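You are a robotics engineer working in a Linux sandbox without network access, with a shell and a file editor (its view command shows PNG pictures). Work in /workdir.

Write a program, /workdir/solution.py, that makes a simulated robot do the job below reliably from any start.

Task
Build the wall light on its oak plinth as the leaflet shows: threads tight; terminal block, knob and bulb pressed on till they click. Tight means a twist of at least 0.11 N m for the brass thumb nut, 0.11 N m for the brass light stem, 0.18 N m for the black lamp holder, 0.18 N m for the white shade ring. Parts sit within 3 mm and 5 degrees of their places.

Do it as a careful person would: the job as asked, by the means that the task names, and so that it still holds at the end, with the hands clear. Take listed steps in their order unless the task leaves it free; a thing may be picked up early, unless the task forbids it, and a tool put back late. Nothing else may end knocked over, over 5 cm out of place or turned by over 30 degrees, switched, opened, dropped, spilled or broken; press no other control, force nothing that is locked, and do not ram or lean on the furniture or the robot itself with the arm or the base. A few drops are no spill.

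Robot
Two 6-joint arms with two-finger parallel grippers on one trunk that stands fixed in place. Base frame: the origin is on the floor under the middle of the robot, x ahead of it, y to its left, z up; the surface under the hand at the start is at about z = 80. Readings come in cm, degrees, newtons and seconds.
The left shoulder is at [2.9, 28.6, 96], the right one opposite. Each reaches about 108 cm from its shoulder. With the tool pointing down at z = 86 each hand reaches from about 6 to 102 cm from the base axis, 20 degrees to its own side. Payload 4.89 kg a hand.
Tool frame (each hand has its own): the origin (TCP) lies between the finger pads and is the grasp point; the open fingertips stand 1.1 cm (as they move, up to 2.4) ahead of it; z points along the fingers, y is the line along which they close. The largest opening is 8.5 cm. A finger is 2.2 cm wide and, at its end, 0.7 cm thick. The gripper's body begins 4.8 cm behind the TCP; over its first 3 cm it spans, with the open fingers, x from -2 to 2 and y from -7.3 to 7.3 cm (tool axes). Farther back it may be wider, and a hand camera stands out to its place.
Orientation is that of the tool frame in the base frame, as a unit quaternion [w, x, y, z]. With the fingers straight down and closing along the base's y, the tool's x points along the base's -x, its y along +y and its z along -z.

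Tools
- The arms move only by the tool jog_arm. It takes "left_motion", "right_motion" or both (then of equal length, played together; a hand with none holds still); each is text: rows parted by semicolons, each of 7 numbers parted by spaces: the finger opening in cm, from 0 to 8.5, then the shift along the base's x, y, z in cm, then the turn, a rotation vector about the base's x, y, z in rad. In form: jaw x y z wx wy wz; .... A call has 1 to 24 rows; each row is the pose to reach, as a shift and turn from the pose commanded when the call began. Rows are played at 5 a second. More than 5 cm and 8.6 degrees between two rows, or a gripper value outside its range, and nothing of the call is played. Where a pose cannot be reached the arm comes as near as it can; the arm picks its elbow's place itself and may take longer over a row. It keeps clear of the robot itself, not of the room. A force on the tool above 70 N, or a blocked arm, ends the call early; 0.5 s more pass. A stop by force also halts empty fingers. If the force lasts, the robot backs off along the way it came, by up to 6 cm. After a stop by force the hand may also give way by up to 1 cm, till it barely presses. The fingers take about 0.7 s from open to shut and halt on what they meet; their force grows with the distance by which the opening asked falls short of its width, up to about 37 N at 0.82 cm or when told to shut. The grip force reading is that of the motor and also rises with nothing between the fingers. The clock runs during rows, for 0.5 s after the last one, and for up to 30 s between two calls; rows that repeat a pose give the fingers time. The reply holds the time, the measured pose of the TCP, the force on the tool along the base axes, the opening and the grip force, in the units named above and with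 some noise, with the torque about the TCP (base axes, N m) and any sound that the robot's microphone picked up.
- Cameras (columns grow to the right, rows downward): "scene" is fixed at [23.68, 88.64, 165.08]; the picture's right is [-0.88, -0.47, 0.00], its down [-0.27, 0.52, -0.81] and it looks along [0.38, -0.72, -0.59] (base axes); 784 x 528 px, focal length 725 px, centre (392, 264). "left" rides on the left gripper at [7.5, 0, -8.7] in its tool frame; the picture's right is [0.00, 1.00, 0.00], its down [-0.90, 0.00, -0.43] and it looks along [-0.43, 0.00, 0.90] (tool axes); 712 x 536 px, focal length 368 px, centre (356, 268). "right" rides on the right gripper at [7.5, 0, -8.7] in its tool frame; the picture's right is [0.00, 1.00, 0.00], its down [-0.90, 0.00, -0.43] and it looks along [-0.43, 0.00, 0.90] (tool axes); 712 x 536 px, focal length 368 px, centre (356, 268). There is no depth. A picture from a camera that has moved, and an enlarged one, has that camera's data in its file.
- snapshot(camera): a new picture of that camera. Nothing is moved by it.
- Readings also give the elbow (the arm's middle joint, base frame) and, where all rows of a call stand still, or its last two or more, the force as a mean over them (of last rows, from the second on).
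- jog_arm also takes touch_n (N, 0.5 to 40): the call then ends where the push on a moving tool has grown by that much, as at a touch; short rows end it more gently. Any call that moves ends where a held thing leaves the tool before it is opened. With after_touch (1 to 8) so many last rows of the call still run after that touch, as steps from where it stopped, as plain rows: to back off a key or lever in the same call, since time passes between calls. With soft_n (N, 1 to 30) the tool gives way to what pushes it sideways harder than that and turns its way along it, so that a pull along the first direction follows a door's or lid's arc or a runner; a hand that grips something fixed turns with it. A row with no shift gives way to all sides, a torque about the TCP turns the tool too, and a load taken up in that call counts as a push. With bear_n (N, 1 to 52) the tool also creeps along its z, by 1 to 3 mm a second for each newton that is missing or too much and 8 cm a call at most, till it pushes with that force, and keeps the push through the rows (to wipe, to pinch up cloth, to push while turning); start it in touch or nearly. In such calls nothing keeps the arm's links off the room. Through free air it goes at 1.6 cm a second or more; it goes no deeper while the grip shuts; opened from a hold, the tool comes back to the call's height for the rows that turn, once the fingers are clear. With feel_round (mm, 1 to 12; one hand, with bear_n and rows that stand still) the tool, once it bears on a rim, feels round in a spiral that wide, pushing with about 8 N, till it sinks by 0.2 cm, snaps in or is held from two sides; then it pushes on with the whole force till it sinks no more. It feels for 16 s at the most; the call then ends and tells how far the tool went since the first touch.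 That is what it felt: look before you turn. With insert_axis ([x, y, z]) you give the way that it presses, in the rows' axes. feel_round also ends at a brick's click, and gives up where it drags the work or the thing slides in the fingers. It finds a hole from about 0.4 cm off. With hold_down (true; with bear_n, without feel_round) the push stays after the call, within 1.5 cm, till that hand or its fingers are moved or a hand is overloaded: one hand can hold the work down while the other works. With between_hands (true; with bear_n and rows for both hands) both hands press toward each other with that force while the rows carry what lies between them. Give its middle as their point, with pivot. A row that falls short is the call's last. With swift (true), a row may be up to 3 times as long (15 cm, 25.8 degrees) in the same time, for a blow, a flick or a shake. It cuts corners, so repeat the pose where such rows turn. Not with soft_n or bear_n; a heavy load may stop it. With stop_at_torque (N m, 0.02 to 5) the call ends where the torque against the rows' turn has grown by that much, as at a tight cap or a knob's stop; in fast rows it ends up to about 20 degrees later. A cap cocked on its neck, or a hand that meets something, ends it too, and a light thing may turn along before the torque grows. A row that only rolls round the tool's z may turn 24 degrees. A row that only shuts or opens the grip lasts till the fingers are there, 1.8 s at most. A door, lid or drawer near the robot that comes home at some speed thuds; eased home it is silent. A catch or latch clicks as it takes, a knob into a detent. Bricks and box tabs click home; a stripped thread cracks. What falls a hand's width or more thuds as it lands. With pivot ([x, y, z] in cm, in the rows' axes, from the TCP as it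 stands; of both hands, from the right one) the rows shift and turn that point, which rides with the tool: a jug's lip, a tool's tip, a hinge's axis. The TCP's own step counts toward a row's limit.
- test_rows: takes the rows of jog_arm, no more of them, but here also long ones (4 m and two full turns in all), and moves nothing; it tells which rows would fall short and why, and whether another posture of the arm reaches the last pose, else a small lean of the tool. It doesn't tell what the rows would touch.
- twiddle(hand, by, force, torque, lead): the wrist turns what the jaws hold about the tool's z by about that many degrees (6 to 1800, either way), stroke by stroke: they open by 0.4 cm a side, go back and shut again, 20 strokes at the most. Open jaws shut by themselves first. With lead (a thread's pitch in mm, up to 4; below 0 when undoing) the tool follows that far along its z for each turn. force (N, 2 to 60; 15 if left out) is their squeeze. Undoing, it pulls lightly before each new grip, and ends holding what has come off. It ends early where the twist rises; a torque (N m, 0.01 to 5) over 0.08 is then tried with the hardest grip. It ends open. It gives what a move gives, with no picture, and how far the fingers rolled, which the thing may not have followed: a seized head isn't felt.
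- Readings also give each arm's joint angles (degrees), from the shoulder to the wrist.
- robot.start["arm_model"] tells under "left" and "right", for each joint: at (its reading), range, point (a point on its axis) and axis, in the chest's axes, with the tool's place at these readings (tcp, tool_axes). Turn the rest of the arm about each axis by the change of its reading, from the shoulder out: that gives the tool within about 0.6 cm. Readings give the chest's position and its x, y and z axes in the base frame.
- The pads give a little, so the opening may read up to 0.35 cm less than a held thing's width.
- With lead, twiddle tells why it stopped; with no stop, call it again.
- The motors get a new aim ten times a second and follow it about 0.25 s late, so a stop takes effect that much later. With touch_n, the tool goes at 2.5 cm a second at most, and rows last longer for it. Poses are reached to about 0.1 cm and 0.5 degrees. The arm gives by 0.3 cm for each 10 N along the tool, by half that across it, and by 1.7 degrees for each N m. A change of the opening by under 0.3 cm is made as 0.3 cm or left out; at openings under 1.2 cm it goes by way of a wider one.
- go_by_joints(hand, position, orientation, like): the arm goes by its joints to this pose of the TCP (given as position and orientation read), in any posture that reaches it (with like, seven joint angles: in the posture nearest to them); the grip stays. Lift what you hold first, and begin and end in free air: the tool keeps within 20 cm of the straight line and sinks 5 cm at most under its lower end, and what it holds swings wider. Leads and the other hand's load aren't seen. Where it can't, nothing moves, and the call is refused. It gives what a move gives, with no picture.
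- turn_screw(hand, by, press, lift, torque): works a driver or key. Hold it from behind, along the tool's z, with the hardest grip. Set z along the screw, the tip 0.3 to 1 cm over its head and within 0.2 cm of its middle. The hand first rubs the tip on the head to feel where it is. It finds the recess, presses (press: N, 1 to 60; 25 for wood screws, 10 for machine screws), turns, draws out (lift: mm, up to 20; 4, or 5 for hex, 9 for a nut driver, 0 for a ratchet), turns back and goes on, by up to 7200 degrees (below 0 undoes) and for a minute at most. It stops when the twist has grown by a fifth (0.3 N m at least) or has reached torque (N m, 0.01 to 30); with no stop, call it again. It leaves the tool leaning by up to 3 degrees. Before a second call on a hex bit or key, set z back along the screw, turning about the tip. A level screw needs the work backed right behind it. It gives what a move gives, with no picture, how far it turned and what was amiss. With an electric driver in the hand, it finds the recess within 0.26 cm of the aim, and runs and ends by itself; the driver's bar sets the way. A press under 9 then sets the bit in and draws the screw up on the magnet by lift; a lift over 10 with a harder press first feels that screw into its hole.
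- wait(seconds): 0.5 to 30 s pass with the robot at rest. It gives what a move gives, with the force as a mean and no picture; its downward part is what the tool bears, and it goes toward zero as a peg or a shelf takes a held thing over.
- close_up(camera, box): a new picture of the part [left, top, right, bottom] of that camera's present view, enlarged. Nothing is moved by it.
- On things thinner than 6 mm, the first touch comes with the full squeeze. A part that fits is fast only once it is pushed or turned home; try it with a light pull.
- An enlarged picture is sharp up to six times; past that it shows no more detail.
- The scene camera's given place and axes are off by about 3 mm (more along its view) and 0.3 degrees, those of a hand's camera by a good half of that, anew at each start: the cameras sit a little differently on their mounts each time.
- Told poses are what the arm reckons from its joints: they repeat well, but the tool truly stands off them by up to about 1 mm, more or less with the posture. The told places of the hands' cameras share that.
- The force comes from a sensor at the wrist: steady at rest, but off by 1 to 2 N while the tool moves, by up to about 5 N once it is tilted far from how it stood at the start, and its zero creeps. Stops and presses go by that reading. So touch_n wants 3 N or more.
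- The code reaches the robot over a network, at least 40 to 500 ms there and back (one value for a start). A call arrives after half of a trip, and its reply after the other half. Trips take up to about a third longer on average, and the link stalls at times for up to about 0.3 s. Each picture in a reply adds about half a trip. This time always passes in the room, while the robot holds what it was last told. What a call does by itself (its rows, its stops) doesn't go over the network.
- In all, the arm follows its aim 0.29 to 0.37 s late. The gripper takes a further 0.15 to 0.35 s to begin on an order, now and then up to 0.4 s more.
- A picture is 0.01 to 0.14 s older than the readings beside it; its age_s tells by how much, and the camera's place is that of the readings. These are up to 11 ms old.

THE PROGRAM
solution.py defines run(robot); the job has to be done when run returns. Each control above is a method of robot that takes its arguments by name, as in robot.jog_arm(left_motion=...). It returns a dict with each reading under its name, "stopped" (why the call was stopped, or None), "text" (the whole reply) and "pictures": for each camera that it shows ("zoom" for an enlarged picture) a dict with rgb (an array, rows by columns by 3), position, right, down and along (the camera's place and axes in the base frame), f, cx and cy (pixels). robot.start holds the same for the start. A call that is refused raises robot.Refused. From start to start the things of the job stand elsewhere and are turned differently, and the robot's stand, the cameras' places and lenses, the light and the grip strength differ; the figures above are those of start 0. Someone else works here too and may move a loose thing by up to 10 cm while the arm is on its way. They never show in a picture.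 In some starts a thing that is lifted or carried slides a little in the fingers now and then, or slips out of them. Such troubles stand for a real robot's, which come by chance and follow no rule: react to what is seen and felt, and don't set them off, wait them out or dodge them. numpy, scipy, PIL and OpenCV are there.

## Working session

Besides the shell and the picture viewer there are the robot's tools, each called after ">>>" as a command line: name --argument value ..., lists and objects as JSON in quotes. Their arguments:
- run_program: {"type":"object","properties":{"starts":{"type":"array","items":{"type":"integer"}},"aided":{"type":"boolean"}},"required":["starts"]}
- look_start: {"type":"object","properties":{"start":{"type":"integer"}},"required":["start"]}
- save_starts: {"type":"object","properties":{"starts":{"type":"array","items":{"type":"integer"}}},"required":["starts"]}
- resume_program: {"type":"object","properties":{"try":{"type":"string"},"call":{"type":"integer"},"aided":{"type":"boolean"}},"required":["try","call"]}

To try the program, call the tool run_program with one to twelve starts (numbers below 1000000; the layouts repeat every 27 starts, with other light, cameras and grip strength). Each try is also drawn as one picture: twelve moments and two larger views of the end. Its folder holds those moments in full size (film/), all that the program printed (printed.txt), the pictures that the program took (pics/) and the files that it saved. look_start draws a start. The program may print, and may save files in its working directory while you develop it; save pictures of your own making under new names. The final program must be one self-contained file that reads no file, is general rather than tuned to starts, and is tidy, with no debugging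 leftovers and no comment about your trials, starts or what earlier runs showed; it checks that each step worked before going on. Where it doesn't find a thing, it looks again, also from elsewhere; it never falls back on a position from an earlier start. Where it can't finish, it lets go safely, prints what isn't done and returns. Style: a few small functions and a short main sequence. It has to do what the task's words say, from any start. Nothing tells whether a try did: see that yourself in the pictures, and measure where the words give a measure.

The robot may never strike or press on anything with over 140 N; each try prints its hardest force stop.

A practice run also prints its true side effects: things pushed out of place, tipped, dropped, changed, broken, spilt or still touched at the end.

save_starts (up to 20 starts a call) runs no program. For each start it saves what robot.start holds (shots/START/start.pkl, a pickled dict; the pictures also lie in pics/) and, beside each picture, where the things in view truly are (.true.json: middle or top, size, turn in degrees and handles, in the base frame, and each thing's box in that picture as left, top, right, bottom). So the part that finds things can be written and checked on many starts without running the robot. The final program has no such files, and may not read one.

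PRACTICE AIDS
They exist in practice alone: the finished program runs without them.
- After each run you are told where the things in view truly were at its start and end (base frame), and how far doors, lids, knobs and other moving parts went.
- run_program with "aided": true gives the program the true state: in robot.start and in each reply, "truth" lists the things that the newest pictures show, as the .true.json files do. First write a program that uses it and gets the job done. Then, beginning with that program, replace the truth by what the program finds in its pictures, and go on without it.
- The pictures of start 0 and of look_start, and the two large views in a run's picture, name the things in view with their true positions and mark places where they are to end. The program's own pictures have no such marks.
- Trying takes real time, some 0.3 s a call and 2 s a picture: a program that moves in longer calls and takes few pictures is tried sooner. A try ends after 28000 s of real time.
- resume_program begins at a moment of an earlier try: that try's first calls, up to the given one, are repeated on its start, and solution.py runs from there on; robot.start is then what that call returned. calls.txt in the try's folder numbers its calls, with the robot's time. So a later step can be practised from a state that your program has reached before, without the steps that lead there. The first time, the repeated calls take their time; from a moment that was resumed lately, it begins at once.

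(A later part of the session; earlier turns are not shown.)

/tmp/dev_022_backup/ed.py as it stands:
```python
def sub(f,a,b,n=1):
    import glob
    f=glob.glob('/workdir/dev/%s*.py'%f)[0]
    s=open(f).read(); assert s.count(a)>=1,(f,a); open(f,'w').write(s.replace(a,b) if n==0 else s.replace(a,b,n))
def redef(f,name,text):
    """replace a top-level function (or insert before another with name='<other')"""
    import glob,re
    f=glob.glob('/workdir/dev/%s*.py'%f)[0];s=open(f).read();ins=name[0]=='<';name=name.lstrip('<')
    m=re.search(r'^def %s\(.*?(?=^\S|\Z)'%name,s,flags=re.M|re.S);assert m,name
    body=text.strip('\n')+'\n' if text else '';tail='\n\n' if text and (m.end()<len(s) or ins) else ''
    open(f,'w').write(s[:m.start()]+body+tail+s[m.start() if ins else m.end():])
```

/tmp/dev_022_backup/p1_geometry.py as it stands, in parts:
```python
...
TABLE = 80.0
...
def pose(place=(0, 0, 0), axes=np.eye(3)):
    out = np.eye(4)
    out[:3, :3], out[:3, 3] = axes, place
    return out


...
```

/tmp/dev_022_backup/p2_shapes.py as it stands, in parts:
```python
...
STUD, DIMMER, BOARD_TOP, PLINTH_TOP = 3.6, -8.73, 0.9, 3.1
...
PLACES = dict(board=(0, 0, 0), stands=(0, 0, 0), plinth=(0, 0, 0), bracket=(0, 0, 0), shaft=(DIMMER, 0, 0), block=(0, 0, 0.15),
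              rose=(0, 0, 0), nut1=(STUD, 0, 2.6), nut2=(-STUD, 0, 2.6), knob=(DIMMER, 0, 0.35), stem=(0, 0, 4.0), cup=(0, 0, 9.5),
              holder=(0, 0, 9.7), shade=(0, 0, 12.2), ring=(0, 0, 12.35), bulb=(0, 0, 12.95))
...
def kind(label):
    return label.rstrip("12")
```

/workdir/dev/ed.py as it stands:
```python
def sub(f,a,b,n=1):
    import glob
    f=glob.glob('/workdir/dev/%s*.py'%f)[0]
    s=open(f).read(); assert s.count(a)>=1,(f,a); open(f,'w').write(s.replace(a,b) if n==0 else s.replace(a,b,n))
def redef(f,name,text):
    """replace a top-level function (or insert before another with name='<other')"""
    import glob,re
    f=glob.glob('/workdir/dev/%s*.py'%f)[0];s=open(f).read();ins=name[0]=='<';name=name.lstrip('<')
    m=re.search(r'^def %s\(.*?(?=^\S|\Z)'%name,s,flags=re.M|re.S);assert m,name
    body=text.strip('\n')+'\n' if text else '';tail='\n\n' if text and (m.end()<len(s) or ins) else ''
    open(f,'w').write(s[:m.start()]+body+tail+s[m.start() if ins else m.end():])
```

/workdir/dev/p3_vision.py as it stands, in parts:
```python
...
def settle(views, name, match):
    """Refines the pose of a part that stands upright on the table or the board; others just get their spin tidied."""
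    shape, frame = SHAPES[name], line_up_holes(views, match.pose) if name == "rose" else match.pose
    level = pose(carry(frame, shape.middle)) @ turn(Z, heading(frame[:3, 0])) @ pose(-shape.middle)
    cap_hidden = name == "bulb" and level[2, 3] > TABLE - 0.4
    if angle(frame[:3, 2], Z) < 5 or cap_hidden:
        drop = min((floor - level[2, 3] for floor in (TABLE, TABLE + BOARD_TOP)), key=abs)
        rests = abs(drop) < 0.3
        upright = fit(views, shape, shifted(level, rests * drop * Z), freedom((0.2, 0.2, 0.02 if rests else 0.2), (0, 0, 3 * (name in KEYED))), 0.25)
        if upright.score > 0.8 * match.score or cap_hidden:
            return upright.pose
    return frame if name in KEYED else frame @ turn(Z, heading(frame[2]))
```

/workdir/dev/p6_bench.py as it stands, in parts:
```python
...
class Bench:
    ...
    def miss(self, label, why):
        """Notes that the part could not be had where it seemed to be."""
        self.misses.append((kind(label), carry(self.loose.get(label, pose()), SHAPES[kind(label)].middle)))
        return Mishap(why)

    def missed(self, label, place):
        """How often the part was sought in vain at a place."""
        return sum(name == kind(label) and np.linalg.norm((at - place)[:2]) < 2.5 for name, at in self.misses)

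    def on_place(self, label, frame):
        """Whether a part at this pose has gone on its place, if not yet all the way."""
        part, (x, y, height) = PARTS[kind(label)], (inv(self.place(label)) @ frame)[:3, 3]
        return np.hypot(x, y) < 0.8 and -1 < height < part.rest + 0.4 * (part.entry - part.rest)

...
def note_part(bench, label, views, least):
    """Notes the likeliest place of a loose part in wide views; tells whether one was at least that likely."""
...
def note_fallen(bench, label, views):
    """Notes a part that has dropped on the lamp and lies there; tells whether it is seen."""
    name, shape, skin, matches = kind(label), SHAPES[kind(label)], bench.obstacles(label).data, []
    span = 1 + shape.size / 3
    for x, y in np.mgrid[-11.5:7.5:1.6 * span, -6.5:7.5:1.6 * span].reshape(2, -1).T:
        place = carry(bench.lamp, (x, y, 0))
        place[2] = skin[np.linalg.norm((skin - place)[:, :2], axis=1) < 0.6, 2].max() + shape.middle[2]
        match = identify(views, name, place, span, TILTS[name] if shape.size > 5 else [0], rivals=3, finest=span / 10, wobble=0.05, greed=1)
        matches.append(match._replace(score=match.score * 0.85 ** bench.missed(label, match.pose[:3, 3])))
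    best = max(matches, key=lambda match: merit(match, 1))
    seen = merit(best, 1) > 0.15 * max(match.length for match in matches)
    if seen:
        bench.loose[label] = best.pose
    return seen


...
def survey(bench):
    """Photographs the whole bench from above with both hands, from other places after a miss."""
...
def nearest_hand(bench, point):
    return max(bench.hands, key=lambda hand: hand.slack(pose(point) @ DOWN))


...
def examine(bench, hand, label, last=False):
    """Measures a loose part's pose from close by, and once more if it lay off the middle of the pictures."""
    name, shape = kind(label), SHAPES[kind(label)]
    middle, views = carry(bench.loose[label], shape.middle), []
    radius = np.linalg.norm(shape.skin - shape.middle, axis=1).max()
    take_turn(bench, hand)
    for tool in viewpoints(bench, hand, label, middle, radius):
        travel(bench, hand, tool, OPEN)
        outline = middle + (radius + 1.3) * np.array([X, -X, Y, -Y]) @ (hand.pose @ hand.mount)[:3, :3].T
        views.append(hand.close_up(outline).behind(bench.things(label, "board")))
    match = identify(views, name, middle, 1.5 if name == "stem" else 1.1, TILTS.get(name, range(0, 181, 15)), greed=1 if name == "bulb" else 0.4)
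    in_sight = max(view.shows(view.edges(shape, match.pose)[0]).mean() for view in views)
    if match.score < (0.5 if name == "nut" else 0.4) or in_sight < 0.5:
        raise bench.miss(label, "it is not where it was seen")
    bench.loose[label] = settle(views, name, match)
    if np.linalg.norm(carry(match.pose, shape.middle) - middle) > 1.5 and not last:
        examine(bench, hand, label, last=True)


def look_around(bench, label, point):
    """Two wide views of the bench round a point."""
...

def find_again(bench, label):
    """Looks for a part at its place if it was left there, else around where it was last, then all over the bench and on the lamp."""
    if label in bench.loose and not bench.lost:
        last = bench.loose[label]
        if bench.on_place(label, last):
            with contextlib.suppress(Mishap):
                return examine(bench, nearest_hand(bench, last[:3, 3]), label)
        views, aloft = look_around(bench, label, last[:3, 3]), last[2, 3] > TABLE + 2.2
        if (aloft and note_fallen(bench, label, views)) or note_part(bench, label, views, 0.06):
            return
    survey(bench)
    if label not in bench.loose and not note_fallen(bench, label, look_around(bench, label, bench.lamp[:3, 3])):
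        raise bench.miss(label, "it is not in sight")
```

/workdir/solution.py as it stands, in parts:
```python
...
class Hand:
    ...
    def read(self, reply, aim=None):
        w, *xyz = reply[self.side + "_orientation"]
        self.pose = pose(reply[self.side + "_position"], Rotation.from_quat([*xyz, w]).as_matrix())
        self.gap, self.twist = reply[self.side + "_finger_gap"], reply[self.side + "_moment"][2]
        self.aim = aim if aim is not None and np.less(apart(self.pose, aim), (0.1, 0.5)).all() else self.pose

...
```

```bash
cd /workdir/dev; cp p6_bench.py old/p6_v025.py; PYTHONPATH=.:$PYTHONPATH python3 - <<'E'
from ed import *
sub('p6_','''    def on_place(self, label, frame):''','''    def twin_at(self, label, place):
        """Whether a like part is built in at a place, and could be taken for this one."""
        return any(kind(other) == kind(label) and np.linalg.norm((self.place(other)[:3, 3] - place)[:2]) < 1.2 for other in self.built)

    def on_place(self, label, frame):''')
sub('p6_','''        matches.append(match._replace(score=match.score * 0.85 ** bench.missed(label, match.pose[:3, 3])))
''','''        if not bench.twin_at(label, match.pose[:3, 3]):
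            matches.append(match._replace(score=match.score * 0.85 ** bench.missed(label, match.pose[:3, 3])))
''')
sub('p6_','''or in_sight < 0.5:''','''or in_sight < 0.5 or bench.twin_at(label, match.pose[:3, 3]):''')
redef('p6_','find_again','''
def find_again(bench, label):
    """Looks for a part where it was left on the lamp, else around where it was last, then all over the bench and on the lamp."""
    if label in bench.loose and not bench.lost:
        last = bench.loose[label]
        place, aloft = last[:3, 3], last[2, 3] > TABLE + 2.2
        if bench.on_place(label, last) or (aloft and 0 < bench.missed(label, place) < 4):
            with contextlib.suppress(Mishap):
                return examine(bench, nearest_hand(bench, place), label)
        views = look_around(bench, label, place)
        if (aloft and note_fallen(bench, label, views)) or note_part(bench, label, views, 0.06):
            return
    survey(bench)
    if label not in bench.loose and not note_fallen(bench, label, look_around(bench, label, bench.lamp[:3, 3])):
        raise bench.miss(label, "it is not in sight")
''')
sub('p3_','''    cap_hidden = name == "bulb" and level[2, 3] > TABLE - 0.4
''','''    sockets = TABLE + BOARD_TOP, TABLE + PLINTH_TOP + PLACES["bulb"][2]
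    cap_hidden = name == "bulb" and abs(level[2, 3] - np.array(sockets)).min() < 1.1
''')
E
cd ..; for d in runs/02[12]_* runs/01[89]_* runs/020_*; do grep -h "identify.* bulb" $d/log.txt | awk '{print $(NF)}' | tr -d ']' | tr '\n' ' '; done
```

```text
84.97 82.22 84.95 82.19 85.02 82.29 82.14 82.27 85.02 82.28 85.05 82.24 82.24 82.24 84.95 82.22 82.29 82.27  84.98 82.25 85.01 82.26 82.25 84.08 82.25 85.01 84.93 
```

```bash
cd /workdir; grep -l "identify.* bulb.*84.08" runs/*/log.txt; f=$(grep -l "identify.* bulb.*84.08" runs/*/log.txt | head -1); grep -B3 -A14 "identify.* bulb.*84.08" $f | grep -v "^  #" | cut -c1-200; for f in runs/*/log.txt; do grep -h "identify.* bulb" $f | awk '{print $(NF)}' | tr -d ']' | tr '\n' ' '; done
```

```text
runs/020_start233/log.txt
#538 t1002 r1842 > examine right bulb
#544 t1007 r1850 identify 67 bulb score 0.78 len 31.0 p[66.02 -2.13 81.26] tilt 47.2 dir -176 yaw -179.8 mid [62.98 -2.34 84.08]
#544 t1007 r1850 fit 68 settle bulb score 0.82 len 28.0 p[62.97 -2.34 79.97] tilt 0.0 dir 0 yaw -179.8 moved [-0.01 -0.   -0.03] 0.0 deg
#544 t1007 r1850 seen p[62.97 -2.34 79.97] tilt 0.0 dir 0 yaw -179.8
#544 t1007 r1850 > pick bulb
#544 t1007 r1850 > best_grasp bulb
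#544 t1007 r1850 grasp left incline -10 width 4.5 shallow False open 6.1 direct True
#551 t1024 r1869 > aim_at_place left
#557 t1031 r1882 fit 69 check_hold bulb score 0.44 len 19.0 p[86.01  7.46 98.19] tilt 0.7 dir -35 yaw -165.0 moved [ 0.01 -0.01 -0.15] 0.5 deg
84.17 84.24 84.22 81.28  81.76 81.67 81.64 84.22 81.85 82.09 81.59 81.73 84.21 84.12  82.29 82.27  84.98 82.25 85.01 82.26 82.25 84.08 82.25 85.01 84.93 84.97 82.22 84.95 82.19 85.02 82.29 82.14 82.27 85.02 82.28 85.05 82.24 82.24 82.24 84.95 82.22 85.03 98.19 98.19 99.42 99.41   99.41    99.41 99.41 99.41 99.42  99.41  99.41 99.39 99.41 
```

```bash
cd /workdir/dev; PYTHONPATH=.:$PYTHONPATH python3 - <<'E'
from ed import *
sub('p3_','''    sockets = TABLE + BOARD_TOP, TABLE + PLINTH_TOP + PLACES["bulb"][2]
    cap_hidden = name == "bulb" and abs(level[2, 3] - np.array(sockets)).min() < 1.1
''','''    floors = TABLE + np.array([0, BOARD_TOP, PLINTH_TOP + PLACES["bulb"][2]])
    cap_hidden = name == "bulb" and abs(level[2, 3] - floors).min() < 0.5
''')
E
cd ..; sed -n '/^def settle/,$p' dev/p3_vision.py; python3 dev/build.py dev dev/x_drop2.py; python3 -c "import ast;ast.parse(open('solution.py').read())"; tail -5 solution.py; cat dev/build.py
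```

```text
def settle(views, name, match):
    """Refines the pose of a part that stands upright on the table or the board; others just get their spin tidied."""
    shape, frame = SHAPES[name], line_up_holes(views, match.pose) if name == "rose" else match.pose
    level = pose(carry(frame, shape.middle)) @ turn(Z, heading(frame[:3, 0])) @ pose(-shape.middle)
    floors = TABLE + np.array([0, BOARD_TOP, PLINTH_TOP + PLACES["bulb"][2]])
    cap_hidden = name == "bulb" and abs(level[2, 3] - floors).min() < 0.5
    if angle(frame[:3, 2], Z) < 5 or cap_hidden:
        drop = min((floor - level[2, 3] for floor in (TABLE, TABLE + BOARD_TOP)), key=abs)
        rests = abs(drop) < 0.3
        upright = fit(views, shape, shifted(level, rests * drop * Z), freedom((0.2, 0.2, 0.02 if rests else 0.2), (0, 0, 3 * (name in KEYED))), 0.25)
        if upright.score > 0.8 * match.score or cap_hidden:
            return upright.pose
    return frame if name in KEYED else frame @ turn(Z, heading(frame[2]))
        r = f(b, label, views); say('! note_fallen', r, fmt(b.loose[label])); return r
    return g


note_fallen = wrap_fallen(note_fallen)
import sys,re,glob
src=''
for f in sorted(glob.glob('/workdir/dev/p[0-9]_*.py')):
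    t=re.sub(r'^from p\d_\w+ import \*\n','',open(f).read(),flags=re.M)
    src+=('\n\n' if src else '')+t
if len(sys.argv)>1:
    src+='\n\n'+open('/workdir/dev/tail.py').read()
    for extra in sys.argv[2:]: src+='\n\n'+open('/workdir/dev/'+extra).read()
open('/workdir/solution.py','w').write(src);compile(src,'solution.py','exec');print(src.count('\n'),'lines')
Traceback (most recent call last):
  File "/workdir/dev/build.py", line 8, in <module>
    for extra in sys.argv[2:]: src+='\n\n'+open('/workdir/dev/'+extra).read()
                                           ~~~~^^^^^^^^^^^^^^^^^^^^^^^
FileNotFoundError: [Errno 2] No such file or directory: '/workdir/dev/dev/x_drop2.py'
```

```bash
cd /workdir; sed -i "s/say('! note_fallen', r, fmt(b.loose\[label\]))/say('! note_fallen', r, fmt(b.loose.get(label, pose())))/" dev/x_drop2.py; python3 dev/build.py dev; tail -3 solution.py; python3 -c "
for s in range(273,300): print(s, s%27, end=' | ')"
```

```text
1486 lines
    except Exception:
        say(traceback.format_exc()); print(traceback.format_exc()[-1500:])
    say('end')
273 3 | 274 4 | 275 5 | 276 6 | 277 7 | 278 8 | 279 9 | 280 10 | 281 11 | 282 12 | 283 13 | 284 14 | 285 15 | 286 16 | 287 17 | 288 18 | 289 19 | 290 20 | 291 21 | 292 22 | 293 23 | 294 24 | 295 25 | 296 26 | 297 0 | 298 1 | 299 2 | 
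```

>>> run_program --starts '[273,274,276,279,281,284,287,290]'

```text
start 273: the program ran to its end; ended at 1244 s after 592 calls; force stops 0; side effects: none; picture: runs/026_start273/film.png
truly, at the start (base frame, cm): brass cover rose middle [91.5, 23.5, 83.4], turned -90.0 degrees; brass gallery cup middle [80.0, 39.4, 80.6], turned 153.0 degrees; green enamel shade middle [92.3, -17.7, 82.4], turned 102.0 degrees; lever terminal block middle [91.7, 34.6, 81.6], turned -172.0 degrees; brass thumb nut middle [75.1, 18.4, 81.7], turned 146.0 degrees; brass thumb nut middle [65.3, 30.6, 80.8], turned 96.0 degrees; black dimmer knob middle [68.4, -9.1, 80.8], turned -175.0 degrees; brass light stem middle [79.8, 29.8, 81.8], turned 1.0 degrees; black lamp holder middle [75.3, 8.0, 83.1], turned 178.0 degrees; white shade ring middle [63.9, -20.4, 80.6], turned 83.0 degrees; opal globe bulb middle [76.5, -15.2, 84.1], turned -90.0 degrees; oak moulding middle [77.0, -39.0, 84.0], turned -90.0 degrees; oak light plinth middle [86.0, 5.0, 83.9], turned -90.0 degrees; green block battery middle [84.0, -33.0, 80.8], turned -90.0 degrees
truly, at the end (base frame, cm): brass cover rose middle [86.1, 7.3, 85.6], turned -90.0 degrees; brass gallery cup middle [86.0, 7.3, 93.3], turned 123.0 degrees; green enamel shade middle [86.0, 7.3, 96.8], turned 82.0 degrees; lever terminal block middle [86.0, 7.5, 84.0], turned 90.0 degrees; brass thumb nut middle [86.0, 11.1, 86.5], turned 62.0 degrees; brass thumb nut middle [86.0, 3.9, 86.5], turned 13.0 degrees; black dimmer knob middle [86.0, -1.2, 84.3], turned -116.0 degrees; brass light stem middle [86.1, 7.3, 90.5], turned 105.0 degrees; black lamp holder middle [86.1, 7.3, 95.0], turned 154.0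 degrees; white shade ring middle [86.1, 7.3, 96.1], turned 78.0 degrees; opal globe bulb middle [86.1, 7.3, 99.3], turned -76.0 degrees
truly, parts that move: drill driver chuck turns from 0 (shut) to 360 (open) degrees: -0 at the start, -0 to -0 on the way, -0 at the end; drill driver trigger slides from 0 (shut) to 8 (open) mm: -0 at the start, -0 to -0 on the way, -0 at the end; drill driver direction switch slides from 0 (shut) to 8 (open) mm: 0 at the start, 0 to 0 on the way, 0 at the end; glue gun switch turns from -8 (shut) to 8 (open) degrees: -8 at the start, -8 to -8 on the way, -8 at the end; glue gun trigger slides from 0 (shut) to 12 (open) mm: -0 at the start, -0 to -0 on the way, -0 at the end; arbor press lever turns from 0 (shut) to 100 (open) degrees: -0 at the start, -0 to -0 on the way, -0 at the end; arbor press ram slides from 0 (shut) to 40 (open) mm: -0 at the start, -0 to -0 on the way, -0 at the end; smoke detector test button slides from 0 (shut) to 4 (open) mm: -0 at the start, -0 to -0 on the way, -0 at the end
The wall light is built.

start 274: the program ran to its end; ended at 1142 s after 650 calls; force stops 0; side effects: none; picture: runs/026_start274/film.png
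truly, at the start (base frame, cm): brass cover rose middle [86.5, 8.5, 83.4], turned -90.0 degrees; brass gallery cup middle [72.6, 3.1, 81.5], turned 156.0 degrees; green enamel shade middle [87.4, -32.3, 82.4], turned -81.0 degrees; lever terminal block middle [91.2, 17.0, 81.6], turned 107.0 degrees; brass thumb nut middle [75.2, 9.7, 81.7], turned -169.0 degrees; brass thumb nut middle [68.3, 20.7, 81.7], turned -60.0 degrees; black dimmer knob middle [67.2, -17.8, 81.7], turned 92.0 degrees; brass light stem middle [69.2, 11.0, 81.8], turned 23.0 degrees; black lamp holder middle [59.8, -24.5, 82.2], turned 149.0 degrees; white shade ring middle [65.9, -39.3, 81.2], turned -64.0 degrees; opal globe bulb middle [71.5, -30.2, 84.1], turned -90.0 degrees; oak moulding middle [72.0, -54.0, 84.0], turned -90.0 degrees; green block battery middle [79.0, -48.0, 80.8], turned -90.0 degrees; smoke detector test button middle [84.8, -53.0, 83.4], slid to -0.0 (shut 0.0, open 0.4); glue gun switch middle [80.0, -72.0, 94.9], turned to -8.0 degrees (shut -8.0, open 8.0); glue gun trigger middle [79.1, -70.5, 88.5], slid to -0.0 (shut 0.0, open 1.2)
truly, at the end (base frame, cm): brass cover rose middle [81.1, -7.6, 85.6], turned -90.0 degrees; brass gallery cup middle [81.1, -7.6, 93.3], turned 155.0 degrees; green enamel shade middle [81.1, -7.5, 96.8], turned -81.0 degrees; brass thumb nut middle [81.1, -3.9, 86.5], turned 137.0 degrees; brass thumb nut middle [81.0, -11.1, 86.5], turned -55.0 degrees; black dimmer knob middle [81.0, -16.2, 84.3], turned 153.0 degrees; brass light stem middle [81.1, -7.6, 90.5], turned -61.0 degrees; black lamp holder middle [81.1, -7.6, 95.0], turned 129.0 degrees; white shade ring middle [81.1, -7.6, 96.1], turned -64.0 degrees; opal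 globe bulb middle [81.1, -7.6, 99.3], turned -75.0 degrees
truly, parts that move: smoke detector test button slides from 0 (shut) to 4 (open) mm: -0 at the start, -0 to -0 on the way, -0 at the end; glue gun switch turns from -8 (shut) to 8 (open) degrees: -8 at the start, -8 to -8 on the way, -8 at the end; glue gun trigger slides from 0 (shut) to 12 (open) mm: -0 at the start, -0 to -0 on the way, -0 at the end; drill driver chuck turns from 0 (shut) to 360 (open) degrees: -0 at the start, -0 to -0 on the way, -0 at the end; drill driver trigger slides from 0 (shut) to 8 (open) mm: -0 at the start, -0 to -0 on the way, -0 at the end; drill driver direction switch slides from 0 (shut) to 8 (open) mm: 0 at the start, 0 to 0 on the way, 0 at the end; drill driver battery release button slides from 0 (shut) to 4 (open) mm: -0 at the start, -0 to -0 on the way, -0 at the end; arbor press lever turns from 0 (shut) to 100 (open) degrees: -0 at the start, -0 to -0 on the way, -0 at the end
rose: the fingers did not find it
The wall light is built.

start 276: the program ran to its end; ended at 1163 s after 641 calls; force stops 0; side effects: none; picture: runs/026_start276/film.png
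truly, at the start (base frame, cm): brass cover rose middle [88.8, 22.1, 83.4], turned 75.0 degrees; brass gallery cup middle [93.1, 33.4, 81.5], turned -38.0 degrees; green enamel shade middle [90.5, -16.5, 82.4], turned -90.0 degrees; lever terminal block middle [71.3, 19.6, 81.3], turned 3.0 degrees; brass thumb nut middle [72.3, 13.0, 81.7], turned -126.0 degrees; brass thumb nut middle [74.0, 32.7, 81.7], turned 2.0 degrees; black dimmer knob middle [70.8, -3.5, 81.3], turned -137.0 degrees; brass light stem middle [74.7, 38.7, 81.2], turned -21.0 degrees; black lamp holder middle [74.8, 5.8, 83.1], turned -96.0 degrees; white shade ring middle [71.1, -27.1, 81.1], turned 71.0 degrees; opal globe bulb middle [65.5, -11.3, 81.9], turned 107.0 degrees; oak moulding middle [77.0, -39.0, 84.0], turned -90.0 degrees; green block battery middle [84.0, -33.0, 80.8], turned -90.0 degrees
truly, at the end (base frame, cm): brass cover rose middle [86.2, 7.2, 85.6], turned 90.0 degrees; brass gallery cup middle [86.3, 7.3, 93.3], turned -60.0 degrees; green enamel shade middle [86.2, 7.2, 96.8], turned -109.0 degrees; brass thumb nut middle [86.1, 3.8, 86.5], turned 169.0 degrees; brass thumb nut middle [86.1, 11.0, 86.5], turned -37.0 degrees; black dimmer knob middle [86.1, -1.3, 84.3], turned -79.0 degrees; brass light stem middle [86.2, 7.2, 90.5], turned 106.0 degrees; black lamp holder middle [86.2, 7.2, 95.0], turned -116.0 degrees; white shade ring middle [86.2, 7.2, 96.1], turned 98.0 degrees; opal globe bulb middle [86.2, 7.2, 99.3], turned 180.0 degrees
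truly, parts that move: drill driver chuck turns from 0 (shut) to 360 (open) degrees: -0 at the start, -0 to -0 on the way, -0 at the end; drill driver direction switch slides from 0 (shut) to 8 (open) mm: 0 at the start, 0 to 0 on the way, 0 at the end; drill driver battery release button slides from 0 (shut) to 4 (open) mm: -0 at the start, -0 to -0 on the way, -0 at the end; glue gun switch turns from -8 (shut) to 8 (open) degrees: -8 at the start, -8 to -8 on the way, -8 at the end; glue gun trigger slides from 0 (shut) to 12 (open) mm: -0 at the start, -0 to -0 on the way, -0 at the end; arbor press lever turns from 0 (shut) to 100 (open) degrees: -0 at the start, -0 to -0 on the way, -0 at the end; arbor press ram slides from 0 (shut) to 40 (open) mm: -0 at the start, -0 to -0 on the way, -0 at the end; smoke detector test button slides from 0 (shut) to 4 (open) mm: -0 at the start, -0 to -0 on the way, -0 at the end
cup: it slipped out of the fingers
The wall light is built.

start 279: the program ran to its end; ended at 908 s after 554 calls; force stops 0; side effects: none; picture: runs/026_start279/film.png
truly, at the start (base frame, cm): brass cover rose middle [89.0, 28.2, 83.4], turned -8.0 degrees; brass gallery cup middle [70.9, 28.4, 81.2], turned 179.0 degrees; green enamel shade middle [90.5, -11.5, 82.4], turned -90.0 degrees; lever terminal block middle [74.1, 17.2, 81.6], turned 51.0 degrees; brass thumb nut middle [80.4, 33.8, 81.7], turned 123.0 degrees; brass thumb nut middle [64.4, 36.1, 80.8], turned -72.0 degrees; black dimmer knob middle [74.3, 3.9, 81.7], turned -139.0 degrees; brass light stem middle [85.3, 43.4, 81.2], turned 88.0 degrees; black lamp holder middle [68.5, 0.2, 82.2], turned -65.0 degrees; white shade ring middle [71.3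, -23.8, 80.6], turned 178.0 degrees; opal globe bulb middle [65.4, -13.6, 81.9], turned 93.0 degrees; drill driver chuck middle [93.7, 51.0, 100.7], turned to -0.0 degrees (shut 0.0, open 360.0); oak light plinth middle [86.0, 10.0, 83.9], turned -90.0 degrees; drill driver middle [104.5, 51.0, 94.4], turned 90.0 degrees; drill driver direction switch middle [106.2, 50.6, 97.4], slid to 0.0 (shut 0.0, open 0.8); wall light kit board middle [86.0, 10.0, 81.0], turned -90.0 degrees
truly, at the end (base frame, cm): brass cover rose middle [86.0, 12.5, 85.6], turned -90.0 degrees; brass gallery cup middle [86.0, 12.4, 93.3], turned 166.0 degrees; green enamel shade middle [86.0, 12.4, 96.8], turned -9.0 degrees; lever terminal block middle [85.9, 12.6, 84.0], turned 90.0 degrees; brass thumb nut middle [85.9, 16.2, 86.5], turned 26.0 degrees; brass thumb nut middle [85.9, 9.0, 86.5], turned -155.0 degrees; black dimmer knob middle [85.9, 3.9, 84.3], turned 161.0 degrees; brass light stem middle [86.0, 12.5, 90.5], turned 106.0 degrees; black lamp holder middle [86.0, 12.5, 95.0], turned -76.0 degrees; white shade ring middle [86.0, 12.5, 96.1], turned 174.0 degrees; opal globe bulb middle [86.0, 12.5, 99.3], turned -151.0 degrees
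truly, parts that move: drill driver chuck turns from 0 (shut) to 360 (open) degrees: -0 at the start, -0 to -0 on the way, -0 at the end; drill driver direction switch slides from 0 (shut) to 8 (open) mm: 0 at the start, 0 to 0 on the way, 0 at the end; drill driver trigger slides from 0 (shut) to 8 (open) mm: -0 at the start, -0 to -0 on the way, -0 at the end; drill driver battery release button slides from 0 (shut) to 4 (open) mm: -0 at the start, -0 to -0 on the way, -0 at the end; glue gun trigger slides from 0 (shut) to 12 (open) mm: -0 at the start, -0 to -0 on the way, -0 at the end; arbor press lever turns from 0 (shut) to 100 (open) degrees: -0 at the start, -0 to -0 on the way, -0 at the end; smoke detector test button slides from 0 (shut) to 4 (open) mm: -0 at the start, -0 to -0 on the way, -0 at the end; glue gun switch turns from -8 (shut) to 8 (open) degrees: -8 at the start, -8 to -8 on the way, -8 at the end
The wall light is built.

start 281: the program ran to its end; ended at 1198 s after 626 calls; force stops 0; side effects: none; picture: runs/026_start281/film.png
truly, at the start (base frame, cm): brass cover rose middle [86.5, 28.5, 83.4], turned -90.0 degrees; brass gallery cup middle [74.8, 37.7, 81.5], turned -148.0 degrees; green enamel shade middle [85.5, -11.5, 82.4], turned -90.0 degrees; lever terminal block middle [88.3, 40.7, 81.6], turned -121.0 degrees; brass thumb nut middle [68.8, 23.3, 81.7], turned 63.0 degrees; brass thumb nut middle [59.2, 39.3, 80.8], turned 101.0 degrees; black dimmer knob middle [70.2, 11.1, 81.7], turned -52.0 degrees; brass light stem middle [71.3, 19.1, 81.8], turned 144.0 degrees; black lamp holder middle [69.8, -2.1, 83.1], turned 149.0 degrees; white shade ring middle [63.6, -19.7, 80.6], turned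 -95.0 degrees; opal globe bulb middle [61.6, -11.3, 81.9], turned -135.0 degrees; oak moulding middle [72.0, -34.0, 84.0], turned -90.0 degrees; green block battery middle [79.0, -28.0, 80.8], turned -90.0 degrees; drill driver chuck middle [88.7, 51.0, 100.7], turned to -0.0 degrees (shut 0.0, open 360.0)
truly, at the end (base frame, cm): brass cover rose middle [81.2, 12.4, 85.6], turned -91.0 degrees; brass gallery cup middle [81.2, 12.3, 93.3], turned -163.0 degrees; green enamel shade middle [81.1, 12.4, 96.8], turned -44.0 degrees; brass thumb nut middle [81.1, 16.1, 86.5], turned -15.0 degrees; brass thumb nut middle [81.1, 8.9, 86.5], turned 23.0 degrees; black dimmer knob middle [81.0, 3.8, 84.3], turned -112.0 degrees; brass light stem middle [81.2, 12.4, 90.5], turned 120.0 degrees; black lamp holder middle [81.2, 12.4, 95.0], turned 137.0 degrees; white shade ring middle [81.2, 12.4, 96.1], turned -89.0 degrees; opal globe bulb middle [81.2, 12.4, 99.3], turned -134.0 degrees
truly, parts that move: drill driver chuck turns from 0 (shut) to 360 (open) degrees: -0 at the start, -0 to -0 on the way, -0 at the end; drill driver trigger slides from 0 (shut) to 8 (open) mm: -0 at the start, -0 to -0 on the way, -0 at the end; drill driver direction switch slides from 0 (shut) to 8 (open) mm: 0 at the start, 0 to 0 on the way, 0 at the end; drill driver battery release button slides from 0 (shut) to 4 (open) mm: -0 at the start, -0 to -0 on the way, -0 at the end; arbor press lever turns from 0 (shut) to 100 (open) degrees: -0 at the start, -0 to -0 on the way, -0 at the end; glue gun trigger slides from 0 (shut) to 12 (open) mm: -0 at the start, -0 to -0 on the way, -0 at the end; arbor press ram slides from 0 (shut) to 40 (open) mm: -0 at the start, -0 to -0 on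 the way, -0 at the end; glue gun switch turns from -8 (shut) to 8 (open) degrees: -8 at the start, -8 to -8 on the way, -8 at the end
knob: it is not where it was seen
knob: it is not where it was seen
knob: it is not where it was seen
The wall light is built.

start 284: the program ran to its end; ended at 1349 s after 715 calls; force stops 0; side effects: none; picture: runs/026_start284/film.png
truly, at the start (base frame, cm): brass cover rose middle [91.5, 13.5, 83.4], turned -90.0 degrees; brass gallery cup middle [75.4, 15.2, 81.5], turned -153.0 degrees; green enamel shade middle [90.5, -26.5, 82.4], turned -90.0 degrees; lever terminal block middle [77.9, 7.9, 81.6], turned -117.0 degrees; brass thumb nut middle [93.5, 22.8, 81.7], turned -7.0 degrees; brass thumb nut middle [76.9, 25.3, 81.7], turned -15.0 degrees; black dimmer knob middle [70.6, -7.3, 81.3], turned -143.0 degrees; brass light stem middle [87.8, 27.0, 81.5], turned 27.0 degrees; black lamp holder middle [68.4, -1.4, 81.9], turned -85.0 degrees; white shade ring middle [68.5, -39.8, 80.6], turned 0.0 degrees; opal globe bulb middle [76.5, -25.2, 84.1], turned -90.0 degrees
truly, at the end (base frame, cm): brass cover rose middle [86.0, -2.7, 85.6], turned -90.0 degrees; brass gallery cup middle [86.0, -2.7, 93.3], turned -176.0 degrees; green enamel shade middle [86.1, -2.7, 96.8], turned -35.0 degrees; lever terminal block middle [86.0, -2.6, 84.0], turned -90.0 degrees; brass thumb nut middle [86.1, 1.0, 86.5], turned -93.0 degrees; brass thumb nut middle [86.0, -6.2, 86.5], turned -123.0 degrees; black dimmer knob middle [86.0, -11.3, 84.3], turned 169.0 degrees; brass light stem middle [86.0, -2.7, 90.5], turned 122.0 degrees; black lamp holder middle [86.0, -2.7, 95.0], turned -100.0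 degrees; white shade ring middle [86.0, -2.7, 96.1], turned 12.0 degrees; opal globe bulb middle [86.0, -2.7, 99.3], turned -72.0 degrees
truly, parts that move: drill driver chuck turns from 0 (shut) to 360 (open) degrees: -0 at the start, -0 to -0 on the way, -0 at the end; drill driver trigger slides from 0 (shut) to 8 (open) mm: -0 at the start, -0 to -0 on the way, -0 at the end; drill driver direction switch slides from 0 (shut) to 8 (open) mm: 0 at the start, 0 to 0 on the way, 0 at the end; arbor press lever turns from 0 (shut) to 100 (open) degrees: -0 at the start, -0 to -0 on the way, -0 at the end; arbor press ram slides from 0 (shut) to 40 (open) mm: -0 at the start, -0 to -0 on the way, -0 at the end; glue gun switch turns from -8 (shut) to 8 (open) degrees: -8 at the start, -8 to -8 on the way, -8 at the end; smoke detector test button slides from 0 (shut) to 4 (open) mm: -0 at the start, -0 to -0 on the way, -0 at the end; glue gun trigger slides from 0 (shut) to 12 (open) mm: -0 at the start, -0 to -0 on the way, -0 at the end
The wall light is built.

start 287: the program ran to its end; ended at 1190 s after 607 calls; force stops 0; side effects: none; picture: runs/026_start287/film.png
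truly, at the start (base frame, cm): brass cover rose middle [94.1, 27.9, 83.4], turned -87.0 degrees; brass gallery cup middle [71.3, 11.4, 81.3], turned 82.0 degrees; green enamel shade middle [90.5, -16.5, 82.4], turned -90.0 degrees; lever terminal block middle [76.7, 22.4, 81.6], turned -70.0 degrees; brass thumb nut middle [85.8, 33.7, 81.7], turned -55.0 degrees; brass thumb nut middle [68.2, 32.9, 80.8], turned -75.0 degrees; black dimmer knob middle [66.3, -3.7, 80.8], turned 148.0 degrees; brass light stem middle [76.3, 12.7, 81.8], turned 52.0 degrees; black lamp holder middle [74.9, 0.8, 83.1], turned -36.0 degrees; white shade ring middle [71.8, -25.2, 81.2], turned 60.0 degrees; opal globe bulb middle [67.9, -13.8, 81.9], turned -139.0 degrees; oak moulding middle [77.0, -39.0, 84.0], turned -90.0 degrees; green block battery middle [84.0, -33.0, 80.8], turned -90.0 degrees; glue gun switch middle [85.0, -57.0, 94.9], turned to -8.0 degrees (shut -8.0, open 8.0); smoke detector test button middle [89.8, -38.0, 83.4], slid to -0.0 (shut 0.0, open 0.4); glue gun trigger middle [84.1, -55.5, 88.5], slid to -0.0 (shut 0.0, open 1.2)
truly, at the end (base frame, cm): brass cover rose middle [86.2, 7.4, 85.6], turned -90.0 degrees; brass gallery cup middle [86.2, 7.5, 93.3], turned 79.0 degrees; green enamel shade middle [86.2, 7.3, 96.8], turned -113.0 degrees; lever terminal block middle [86.1, 7.5, 84.0], turned -90.0 degrees; brass thumb nut middle [86.1, 11.1, 86.5], turned -139.0 degrees; brass thumb nut middle [86.1, 3.9, 86.5], turned -159.0 degrees; black dimmer knob middle [86.1, -1.2, 84.3], turned 177.0 degrees; brass light stem middle [86.2, 7.4, 90.5], turned 44.0 degrees; black lamp holder middle [86.2, 7.4, 95.0], turned -58.0 degrees; white shade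 ring middle [86.2, 7.4, 96.1], turned 75.0 degrees; opal globe bulb middle [86.2, 7.4, 99.3], turned -136.0 degrees
truly, parts that move: glue gun switch turns from -8 (shut) to 8 (open) degrees: -8 at the start, -8 to -8 on the way, -8 at the end; smoke detector test button slides from 0 (shut) to 4 (open) mm: -0 at the start, -0 to -0 on the way, -0 at the end; glue gun trigger slides from 0 (shut) to 12 (open) mm: -0 at the start, -0 to -0 on the way, -0 at the end; drill driver chuck turns from 0 (shut) to 360 (open) degrees: -0 at the start, -0 to -0 on the way, -0 at the end; drill driver direction switch slides from 0 (shut) to 8 (open) mm: 0 at the start, 0 to 0 on the way, 0 at the end; drill driver battery release button slides from 0 (shut) to 4 (open) mm: -0 at the start, -0 to -0 on the way, -0 at the end; arbor press ram slides from 0 (shut) to 40 (open) mm: -0 at the start, -0 to -0 on the way, -0 at the end; arbor press lever turns from 0 (shut) to 100 (open) degrees: -0 at the start, -0 to -0 on the way, -0 at the end
The wall light is built.

start 290: the program ran to its end; ended at 910 s after 655 calls; force stops 0; side effects: none; picture: runs/026_start290/film.png
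truly, at the start (base frame, cm): brass cover rose middle [86.5, 13.5, 83.4], turned -90.0 degrees; brass gallery cup middle [76.7, 18.9, 81.5], turned 161.0 degrees; green enamel shade middle [85.5, -26.5, 82.4], turned -90.0 degrees; lever terminal block middle [66.0, 1.0, 81.2], turned 178.0 degrees; brass thumb nut middle [84.8, 22.3, 81.7], turned 129.0 degrees; brass thumb nut middle [72.5, 27.6, 80.8], turned 179.0 degrees; black dimmer knob middle [62.8, -15.5, 80.8], turned -129.0 degrees; brass light stem middle [69.0, 16.9, 81.8], turned 84.0 degrees; black lamp holder middle [68.8, -4.8, 83.1], turned 111.0 degrees; white shade ring middle [54.0, -32.0, 80.6], turned -15.0 degrees; opal globe bulb middle [71.5, -25.2, 84.1], turned -90.0 degrees; oak moulding middle [72.0, -49.0, 84.0], turned -90.0 degrees; drill driver chuck middle [88.7, 36.0, 100.7], turned to -0.0 degrees (shut 0.0, open 360.0); green block battery middle [79.0, -43.0, 80.8], turned -90.0 degrees; oak light plinth middle [81.0, -5.0, 83.9], turned -90.0 degrees; wall light kit board middle [81.0, -5.0, 81.0], turned -90.0 degrees
truly, at the end (base frame, cm): brass cover rose middle [86.5, 13.5, 83.4], turned -90.0 degrees; brass gallery cup middle [76.7, 18.9, 81.5], turned 161.0 degrees; green enamel shade middle [85.5, -26.5, 82.4], turned -90.0 degrees; lever terminal block middle [81.0, -2.2, 84.3], turned -93.0 degrees; brass thumb nut middle [84.8, 22.3, 81.7], turned 129.0 degrees; brass thumb nut middle [72.5, 27.6, 80.8], turned 179.0 degrees; black dimmer knob middle [62.8, -15.5, 80.8], turned -129.0 degrees; brass light stem middle [69.0, 17.1, 81.8], turned 87.0 degrees; black lamp holder middle [68.8, -4.8, 83.1], turned 111.0 degrees; white shade ring middle [54.0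, -32.0, 80.6], turned -15.0 degrees; opal globe bulb middle [71.5, -25.2, 84.1], turned -90.0 degrees
truly, parts that move: drill driver chuck turns from 0 (shut) to 360 (open) degrees: -0 at the start, -0 to -0 on the way, -0 at the end; drill driver battery release button slides from 0 (shut) to 4 (open) mm: -0 at the start, -0 to -0 on the way, -0 at the end; drill driver trigger slides from 0 (shut) to 8 (open) mm: -0 at the start, -0 to -0 on the way, -0 at the end; drill driver direction switch slides from 0 (shut) to 8 (open) mm: 0 at the start, 0 to 0 on the way, 0 at the end; arbor press lever turns from 0 (shut) to 100 (open) degrees: -0 at the start, -0 to -0 on the way, -0 at the end; arbor press ram slides from 0 (shut) to 40 (open) mm: -0 at the start, -0 to -0 on the way, -0 at the end; glue gun switch turns from -8 (shut) to 8 (open) degrees: -8 at the start, -8 to -8 on the way, -8 at the end; smoke detector test button slides from 0 (shut) to 4 (open) mm: -0 at the start, -0 to -0 on the way, -0 at the end
block: it slipped out of the fingers
block: it is not where it was seen
block: it is not where it was seen
block: it is not where it was seen
block: it is not where it was seen
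block: it is not where it was seen
block: it is not where it was seen
block: it is not where it was seen
block: it is not where it was seen
block: it is not where it was seen
block: it is not where it was seen
block: it is not where it was seen
Not done: block, rose, nut1, nut2, knob, stem, cup, holder, shade, ring, bulb
```

```bash
cd /workdir; grep -v "^  #" runs/026_start290/log.txt | grep -v TEST | cut -c1-190 | head -120
```

```text
#1 t0 r2 fit 1 calibrate None score 0.73 len 18.1 p[ 56.94  16.4  107.58] tilt 179.9 dir -90 yaw 179.8 moved [ 0.01  0.02 -0.09] 0.0 deg
#2 t0 r3 fit 2 calibrate None score 0.74 len 18.2 p[ 63.66 -29.68 113.15] tilt 180.0 dir 0 yaw 180.0 moved [-0.02 -0.07  0.09] 0.0 deg
#2 t0 r3 > complete block
#2 t0 r3 > free_hands
#2 t0 r3 > find_again block
#2 t0 r3 > survey
#54 t48 r86 > note_scene
#54 t48 r117 lamp p[80.97 -2.61 83.1 ] tilt 0.0 dir 0 yaw 90.1 clutter 27291
#54 t48 r117    rose p[86.55 13.37 80.88] tilt 0.0 dir 0 yaw -0.5 mid [86.6 13.4 83.4]
#54 t48 r117    shade p[ 85.56 -26.51  80.78] tilt 0.0 dir 0 yaw 0.0 mid [ 85.6 -26.5  82.3]
#54 t48 r117    cup p[76.61 18.72 80.88] tilt 7.7 dir 1 yaw -0.1 mid [76.7 18.7 81.5]
#54 t48 r117    stem p[65.72 16.9  81.7 ] tilt 90.7 dir -3 yaw 172.5 mid [69.  16.7 81.7]
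#54 t48 r117    holder p[68.73 -4.92 80.9 ] tilt 1.3 dir 33 yaw -0.0 mid [68.8 -4.9 83.1]
#54 t48 r117    bulb p[ 71.57 -25.21  81.03] tilt 0.0 dir 14 yaw -0.0 mid [ 71.6 -25.2  85.2]
#54 t48 r117    ring p[ 54.09 -32.2   80.06] tilt 10.4 dir 102 yaw 0.1 mid [ 54.1 -32.1  80.7]
#54 t48 r117    knob p[ 62.94 -15.44  79.95] tilt 9.7 dir -147 yaw -0.4 mid [ 62.8 -15.5  80.8]
#54 t48 r117    block p[66.27  0.7  80.7 ] tilt 24.6 dir 165 yaw -176.4 mid [66.   0.8 81.4]
#54 t48 r117    nut1 p[84.75 21.75 80.85] tilt 10.7 dir 79 yaw 0.0 mid [84.8 21.9 81.7]
#54 t48 r117    nut2 p[72.36 27.36 80.09] tilt 8.9 dir -37 yaw 0.3 mid [72.5 27.3 80.9]
#54 t48 r117 > examine left block
#62 t82 r161 identify 3 block score 0.64 len 71.2 p[66.15  1.05 80.7 ] tilt 20.6 dir -173 yaw -2.2 mid [65.89  1.02 81.39]
#62 t82 r162 seen p[66.15  1.05 80.7 ] tilt 20.6 dir -173 yaw -2.2
#62 t82 r162 > pick block
#62 t82 r162 > best_grasp block
#62 t82 r162 grasp left incline 0 width 1.8 shallow False open 3.4000000000000004 direct True
#67 t92 r173 > aim_at_place left
#72 t100 r194 ! aim_at_place it slipped out of the fingers
#72 t100 r194 > free_hands
#72 t100 r194 > let_go left
#74 t103 r197 > find_again block
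#82 t114 r229 > survey
#134 t175 r342 > note_scene
#134 t175 r358 lamp p[80.97 -2.61 83.1 ] tilt 0.0 dir 0 yaw 90.1 clutter 26139
#134 t175 r358    rose p[86.45 13.23 81.05] tilt 0.0 dir 0 yaw -0.4 mid [86.5 13.2 83.6]
#134 t175 r358    shade p[ 85.56 -26.52  80.87] tilt 0.0 dir 0 yaw 0.0 mid [ 85.6 -26.5  82.4]
#134 t175 r358    cup p[76.56 18.77 80.92] tilt 7.8 dir -0 yaw -0.0 mid [76.7 18.8 81.6]
#134 t175 r358    stem p[65.62 17.13 81.78] tilt 90.6 dir -3 yaw 172.1 mid [68.9 17.  81.7]
#134 t175 r358    holder p[68.74 -4.88 80.89] tilt 1.2 dir 11 yaw -0.0 mid [68.8 -4.9 83.1]
#134 t175 r358    bulb p[ 71.58 -25.22  81.05] tilt 0.0 dir -173 yaw -0.0 mid [ 71.6 -25.2  85.2]
#134 t175 r358    ring p[ 54.11 -32.24  80.22] tilt 14.7 dir 91 yaw 90.1 mid [ 54.1 -32.1  80.8]
#134 t175 r358    knob p[ 62.97 -15.46  80.08] tilt 9.8 dir -151 yaw -0.4 mid [ 62.8 -15.5  80.9]
#134 t175 r358    block p[ 85.55 -26.62  81.09] tilt 104.7 dir 166 yaw -13.4 mid [ 84.9 -26.4  80.9]
#134 t175 r358    nut1 p[84.72 21.86 80.86] tilt 6.8 dir 97 yaw 0.1 mid [84.7 22.  81.7]
#134 t175 r358    nut2 p[72.32 27.38 80.12] tilt 8.3 dir -35 yaw 0.4 mid [72.4 27.3 81. ]
#134 t175 r358 > examine right block
#140 t200 r388 identify 4 block score 0.15 len 24.1 p[ 84.69 -27.    81.31] tilt 96.5 dir 27 yaw -127.6 mid [ 85.35 -26.67  81.23]
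#140 t200 r388 ! examine it is not where it was seen
#140 t200 r388 > free_hands
#140 t200 r388 > find_again block
#146 t205 r405 > survey
#198 t262 r496 > note_scene
#198 t262 r515 lamp p[80.97 -2.61 83.1 ] tilt 0.0 dir 0 yaw 90.1 clutter 26595
#198 t262 r515    rose p[86.48 13.44 80.86] tilt 0.0 dir 0 yaw -0.5 mid [86.5 13.4 83.4]
#198 t262 r515    shade p[ 85.61 -26.47  80.83] tilt 0.0 dir 0 yaw 0.0 mid [ 85.6 -26.5  82.3]
#198 t262 r515    cup p[76.6  18.76 80.73] tilt 5.2 dir 2 yaw 0.0 mid [76.7 18.8 81.4]
#198 t262 r515    stem p[65.59 17.11 81.94] tilt 92.0 dir -3 yaw 177.0 mid [68.9 16.9 81.8]
#198 t262 r515    holder p[68.7  -4.92 80.84] tilt 0.8 dir 39 yaw -0.0 mid [68.7 -4.9 83.1]
#198 t262 r515    bulb p[ 71.58 -25.21  81.04] tilt 0.0 dir -146 yaw -0.0 mid [ 71.6 -25.2  85.2]
#198 t262 r515    ring p[ 54.1  -32.13  80.05] tilt 1.8 dir 57 yaw -0.0 mid [ 54.1 -32.1  80.6]
#198 t262 r515    knob p[ 62.91 -15.45  80.14] tilt 4.5 dir -167 yaw 0.0 mid [ 62.8 -15.5  81. ]
#198 t262 r515    block p[ 93.49 -28.6   80.72] tilt 93.5 dir 1 yaw 91.2 mid [ 94.2 -28.6  80.7]
#198 t262 r515    nut1 p[84.82 21.83 81.  ] tilt 9.8 dir 129 yaw 0.4 mid [84.7 21.9 81.8]
#198 t262 r515    nut2 p[72.4  27.3  80.34] tilt 4.6 dir -51 yaw 0.1 mid [72.4 27.2 81.2]
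#198 t262 r515 > examine right block
#204 t286 r546 identify 5 block score 0.29 len 36.5 p[ 93.5  -27.46  81.13] tilt 93.9 dir 0 yaw 145.4 mid [ 94.24 -27.45  81.08]
#204 t286 r546 ! examine it is not where it was seen
#204 t286 r546 > free_hands
#204 t286 r546 > find_again block
#210 t294 r563 > survey
#262 t349 r659 > note_scene
#262 t349 r683 lamp p[80.97 -2.61 83.1 ] tilt 0.0 dir 0 yaw 90.1 clutter 28187
#262 t349 r683    rose p[86.36 13.42 80.9 ] tilt 0.0 dir 0 yaw 1.4 mid [86.4 13.4 83.4]
#262 t349 r683    shade p[ 85.56 -26.47  80.87] tilt 0.0 dir 0 yaw 0.0 mid [ 85.6 -26.5  82.4]
#262 t349 r683    cup p[76.72 18.63 80.67] tilt 6.0 dir 78 yaw -0.2 mid [76.7 18.7 81.3]
#262 t349 r683    stem p[65.6  17.06 81.55] tilt 90.0 dir -3 yaw 71.3 mid [68.9 16.9 81.6]
#262 t349 r683    holder p[68.65 -5.   80.88] tilt 1.9 dir 49 yaw -0.0 mid [68.7 -4.9 83.1]
#262 t349 r683    bulb p[ 71.51 -25.22  81.13] tilt 0.7 dir -49 yaw -0.0 mid [ 71.5 -25.3  85.3]
#262 t349 r683    ring p[ 54.12 -32.13  80.1 ] tilt 1.4 dir 142 yaw 0.0 mid [ 54.1 -32.1  80.7]
#262 t349 r683    knob p[ 62.8  -15.53  79.86] tilt 2.7 dir -23 yaw -0.0 mid [ 62.8 -15.5  80.7]
#262 t349 r683    block p[ 89.17 -44.4   82.64] tilt 90.6 dir -89 yaw 1.4 mid [ 89.2 -45.1  82.6]
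#262 t349 r683    nut1 p[84.84 22.02 81.18] tilt 12.6 dir 148 yaw 1.0 mid [84.7 22.1 82. ]
#262 t349 r683    nut2 p[72.42 27.31 80.34] tilt 0.4 dir -104 yaw -0.0 mid [72.4 27.3 81.2]
#262 t349 r683 > examine right block
#268 t378 r721 identify 6 block score 0.20 len 53.7 p[ 89.03 -46.57  83.27] tilt 88.9 dir 2 yaw -29.1 mid [ 89.76 -46.54  83.28]
#268 t378 r721 ! examine it is not where it was seen
#268 t378 r721 > free_hands
#268 t378 r721 > find_again block
#268 t378 r721 > examine right block
#275 t390 r742 identify 7 block score 0.22 len 43.2 p[ 89.09 -47.04  83.51] tilt 90.2 dir 90 yaw -178.2 mid [ 89.1  -46.3   83.51]
#275 t390 r742 ! examine it is not where it was seen
#281 t396 r762 > survey
#333 t454 r866 > note_scene
#333 t454 r888 lamp p[80.97 -2.61 83.1 ] tilt 0.0 dir 0 yaw 90.1 clutter 26526
#333 t454 r888    rose p[86.46 13.4  80.88] tilt 0.0 dir 0 yaw 0.5 mid [86.5 13.4 83.4]
#333 t454 r888    shade p[ 85.6  -26.55  80.8 ] tilt 0.0 dir 0 yaw 0.0 mid [ 85.6 -26.5  82.3]
#333 t454 r888    cup p[76.62 18.8  80.79] tilt 6.5 dir 8 yaw -0.1 mid [76.7 18.8 81.4]
#333 t454 r888    stem p[65.6  17.07 82.25] tilt 98.0 dir -3 yaw 179.7 mid [68.9 16.9 81.8]
#333 t454 r888    holder p[68.73 -4.98 80.78] tilt 0.9 dir 77 yaw -0.0 mid [68.7 -4.9 83. ]
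#333 t454 r888    bulb p[ 71.57 -25.25  81.04] tilt 0.0 dir -55 yaw 0.0 mid [ 71.6 -25.3  85.2]
#333 t454 r888    ring p[ 54.1  -32.15  79.93] tilt 0.7 dir -176 yaw -0.0 mid [ 54.1 -32.1  80.5]
#333 t454 r888    knob p[ 62.9  -15.49  80.19] tilt 5.1 dir -165 yaw 0.0 mid [ 62.8 -15.5  81. ]
#333 t454 r888    block p[85.05 21.35 82.52] tilt 88.4 dir 119 yaw -166.8 mid [84.7 22.  82.5]
#333 t454 r888    nut1 p[72.39 27.32 80.29] tilt 4.5 dir -46 yaw 0.1 mid [72.4 27.3 81.1]
#333 t454 r888 > examine left block
#341 t488 r932 identify 8 block score 0.23 len 54.6 p[85.07 22.9  81.77] tilt 90.2 dir -90 yaw 5.2 mid [85.07 22.16 81.77]
#341 t488 r932 ! examine it is not where it was seen
#341 t488 r932 > free_hands
#341 t488 r932 > find_again block
#341 t488 r932 > examine left block
#348 t499 r949 identify 9 block score 0.19 len 47.4 p[85.3  22.66 82.39] tilt 90.5 dir 179 yaw -56.5 mid [84.56 22.68 82.38]
#348 t499 r949 ! examine it is not where it was seen
#354 t506 r969 > survey
#404 t559 r1056 > note_scene
#404 t559 r1078 lamp p[80.97 -2.61 83.1 ] tilt 0.0 dir 0 yaw 90.1 clutter 25976
#404 t559 r1078    rose p[86.51 13.28 80.83] tilt 0.0 dir 0 yaw -0.7 mid [86.5 13.3 83.3]
#404 t559 r1078    shade p[ 85.57 -26.6   80.84] tilt 0.0 dir 0 yaw 0.0 mid [ 85.6 -26.6  82.3]
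#404 t559 r1078    cup p[76.57 18.73 80.95] tilt 7.6 dir 7 yaw -0.1 mid [76.7 18.7 81.6]
#404 t559 r1078    stem p[65.7  17.12 81.66] tilt 89.7 dir -3 yaw 2.0 mid [69.  16.9 81.7]
#404 t559 r1078    holder p[68.7  -4.94 80.84] tilt 1.3 dir 20 yaw -0.0 mid [68.7 -4.9 83.1]
#404 t559 r1078    bulb p[ 71.56 -25.28  81.03] tilt 0.0 dir 180 yaw -0.0 mid [ 71.6 -25.3  85.2]
```

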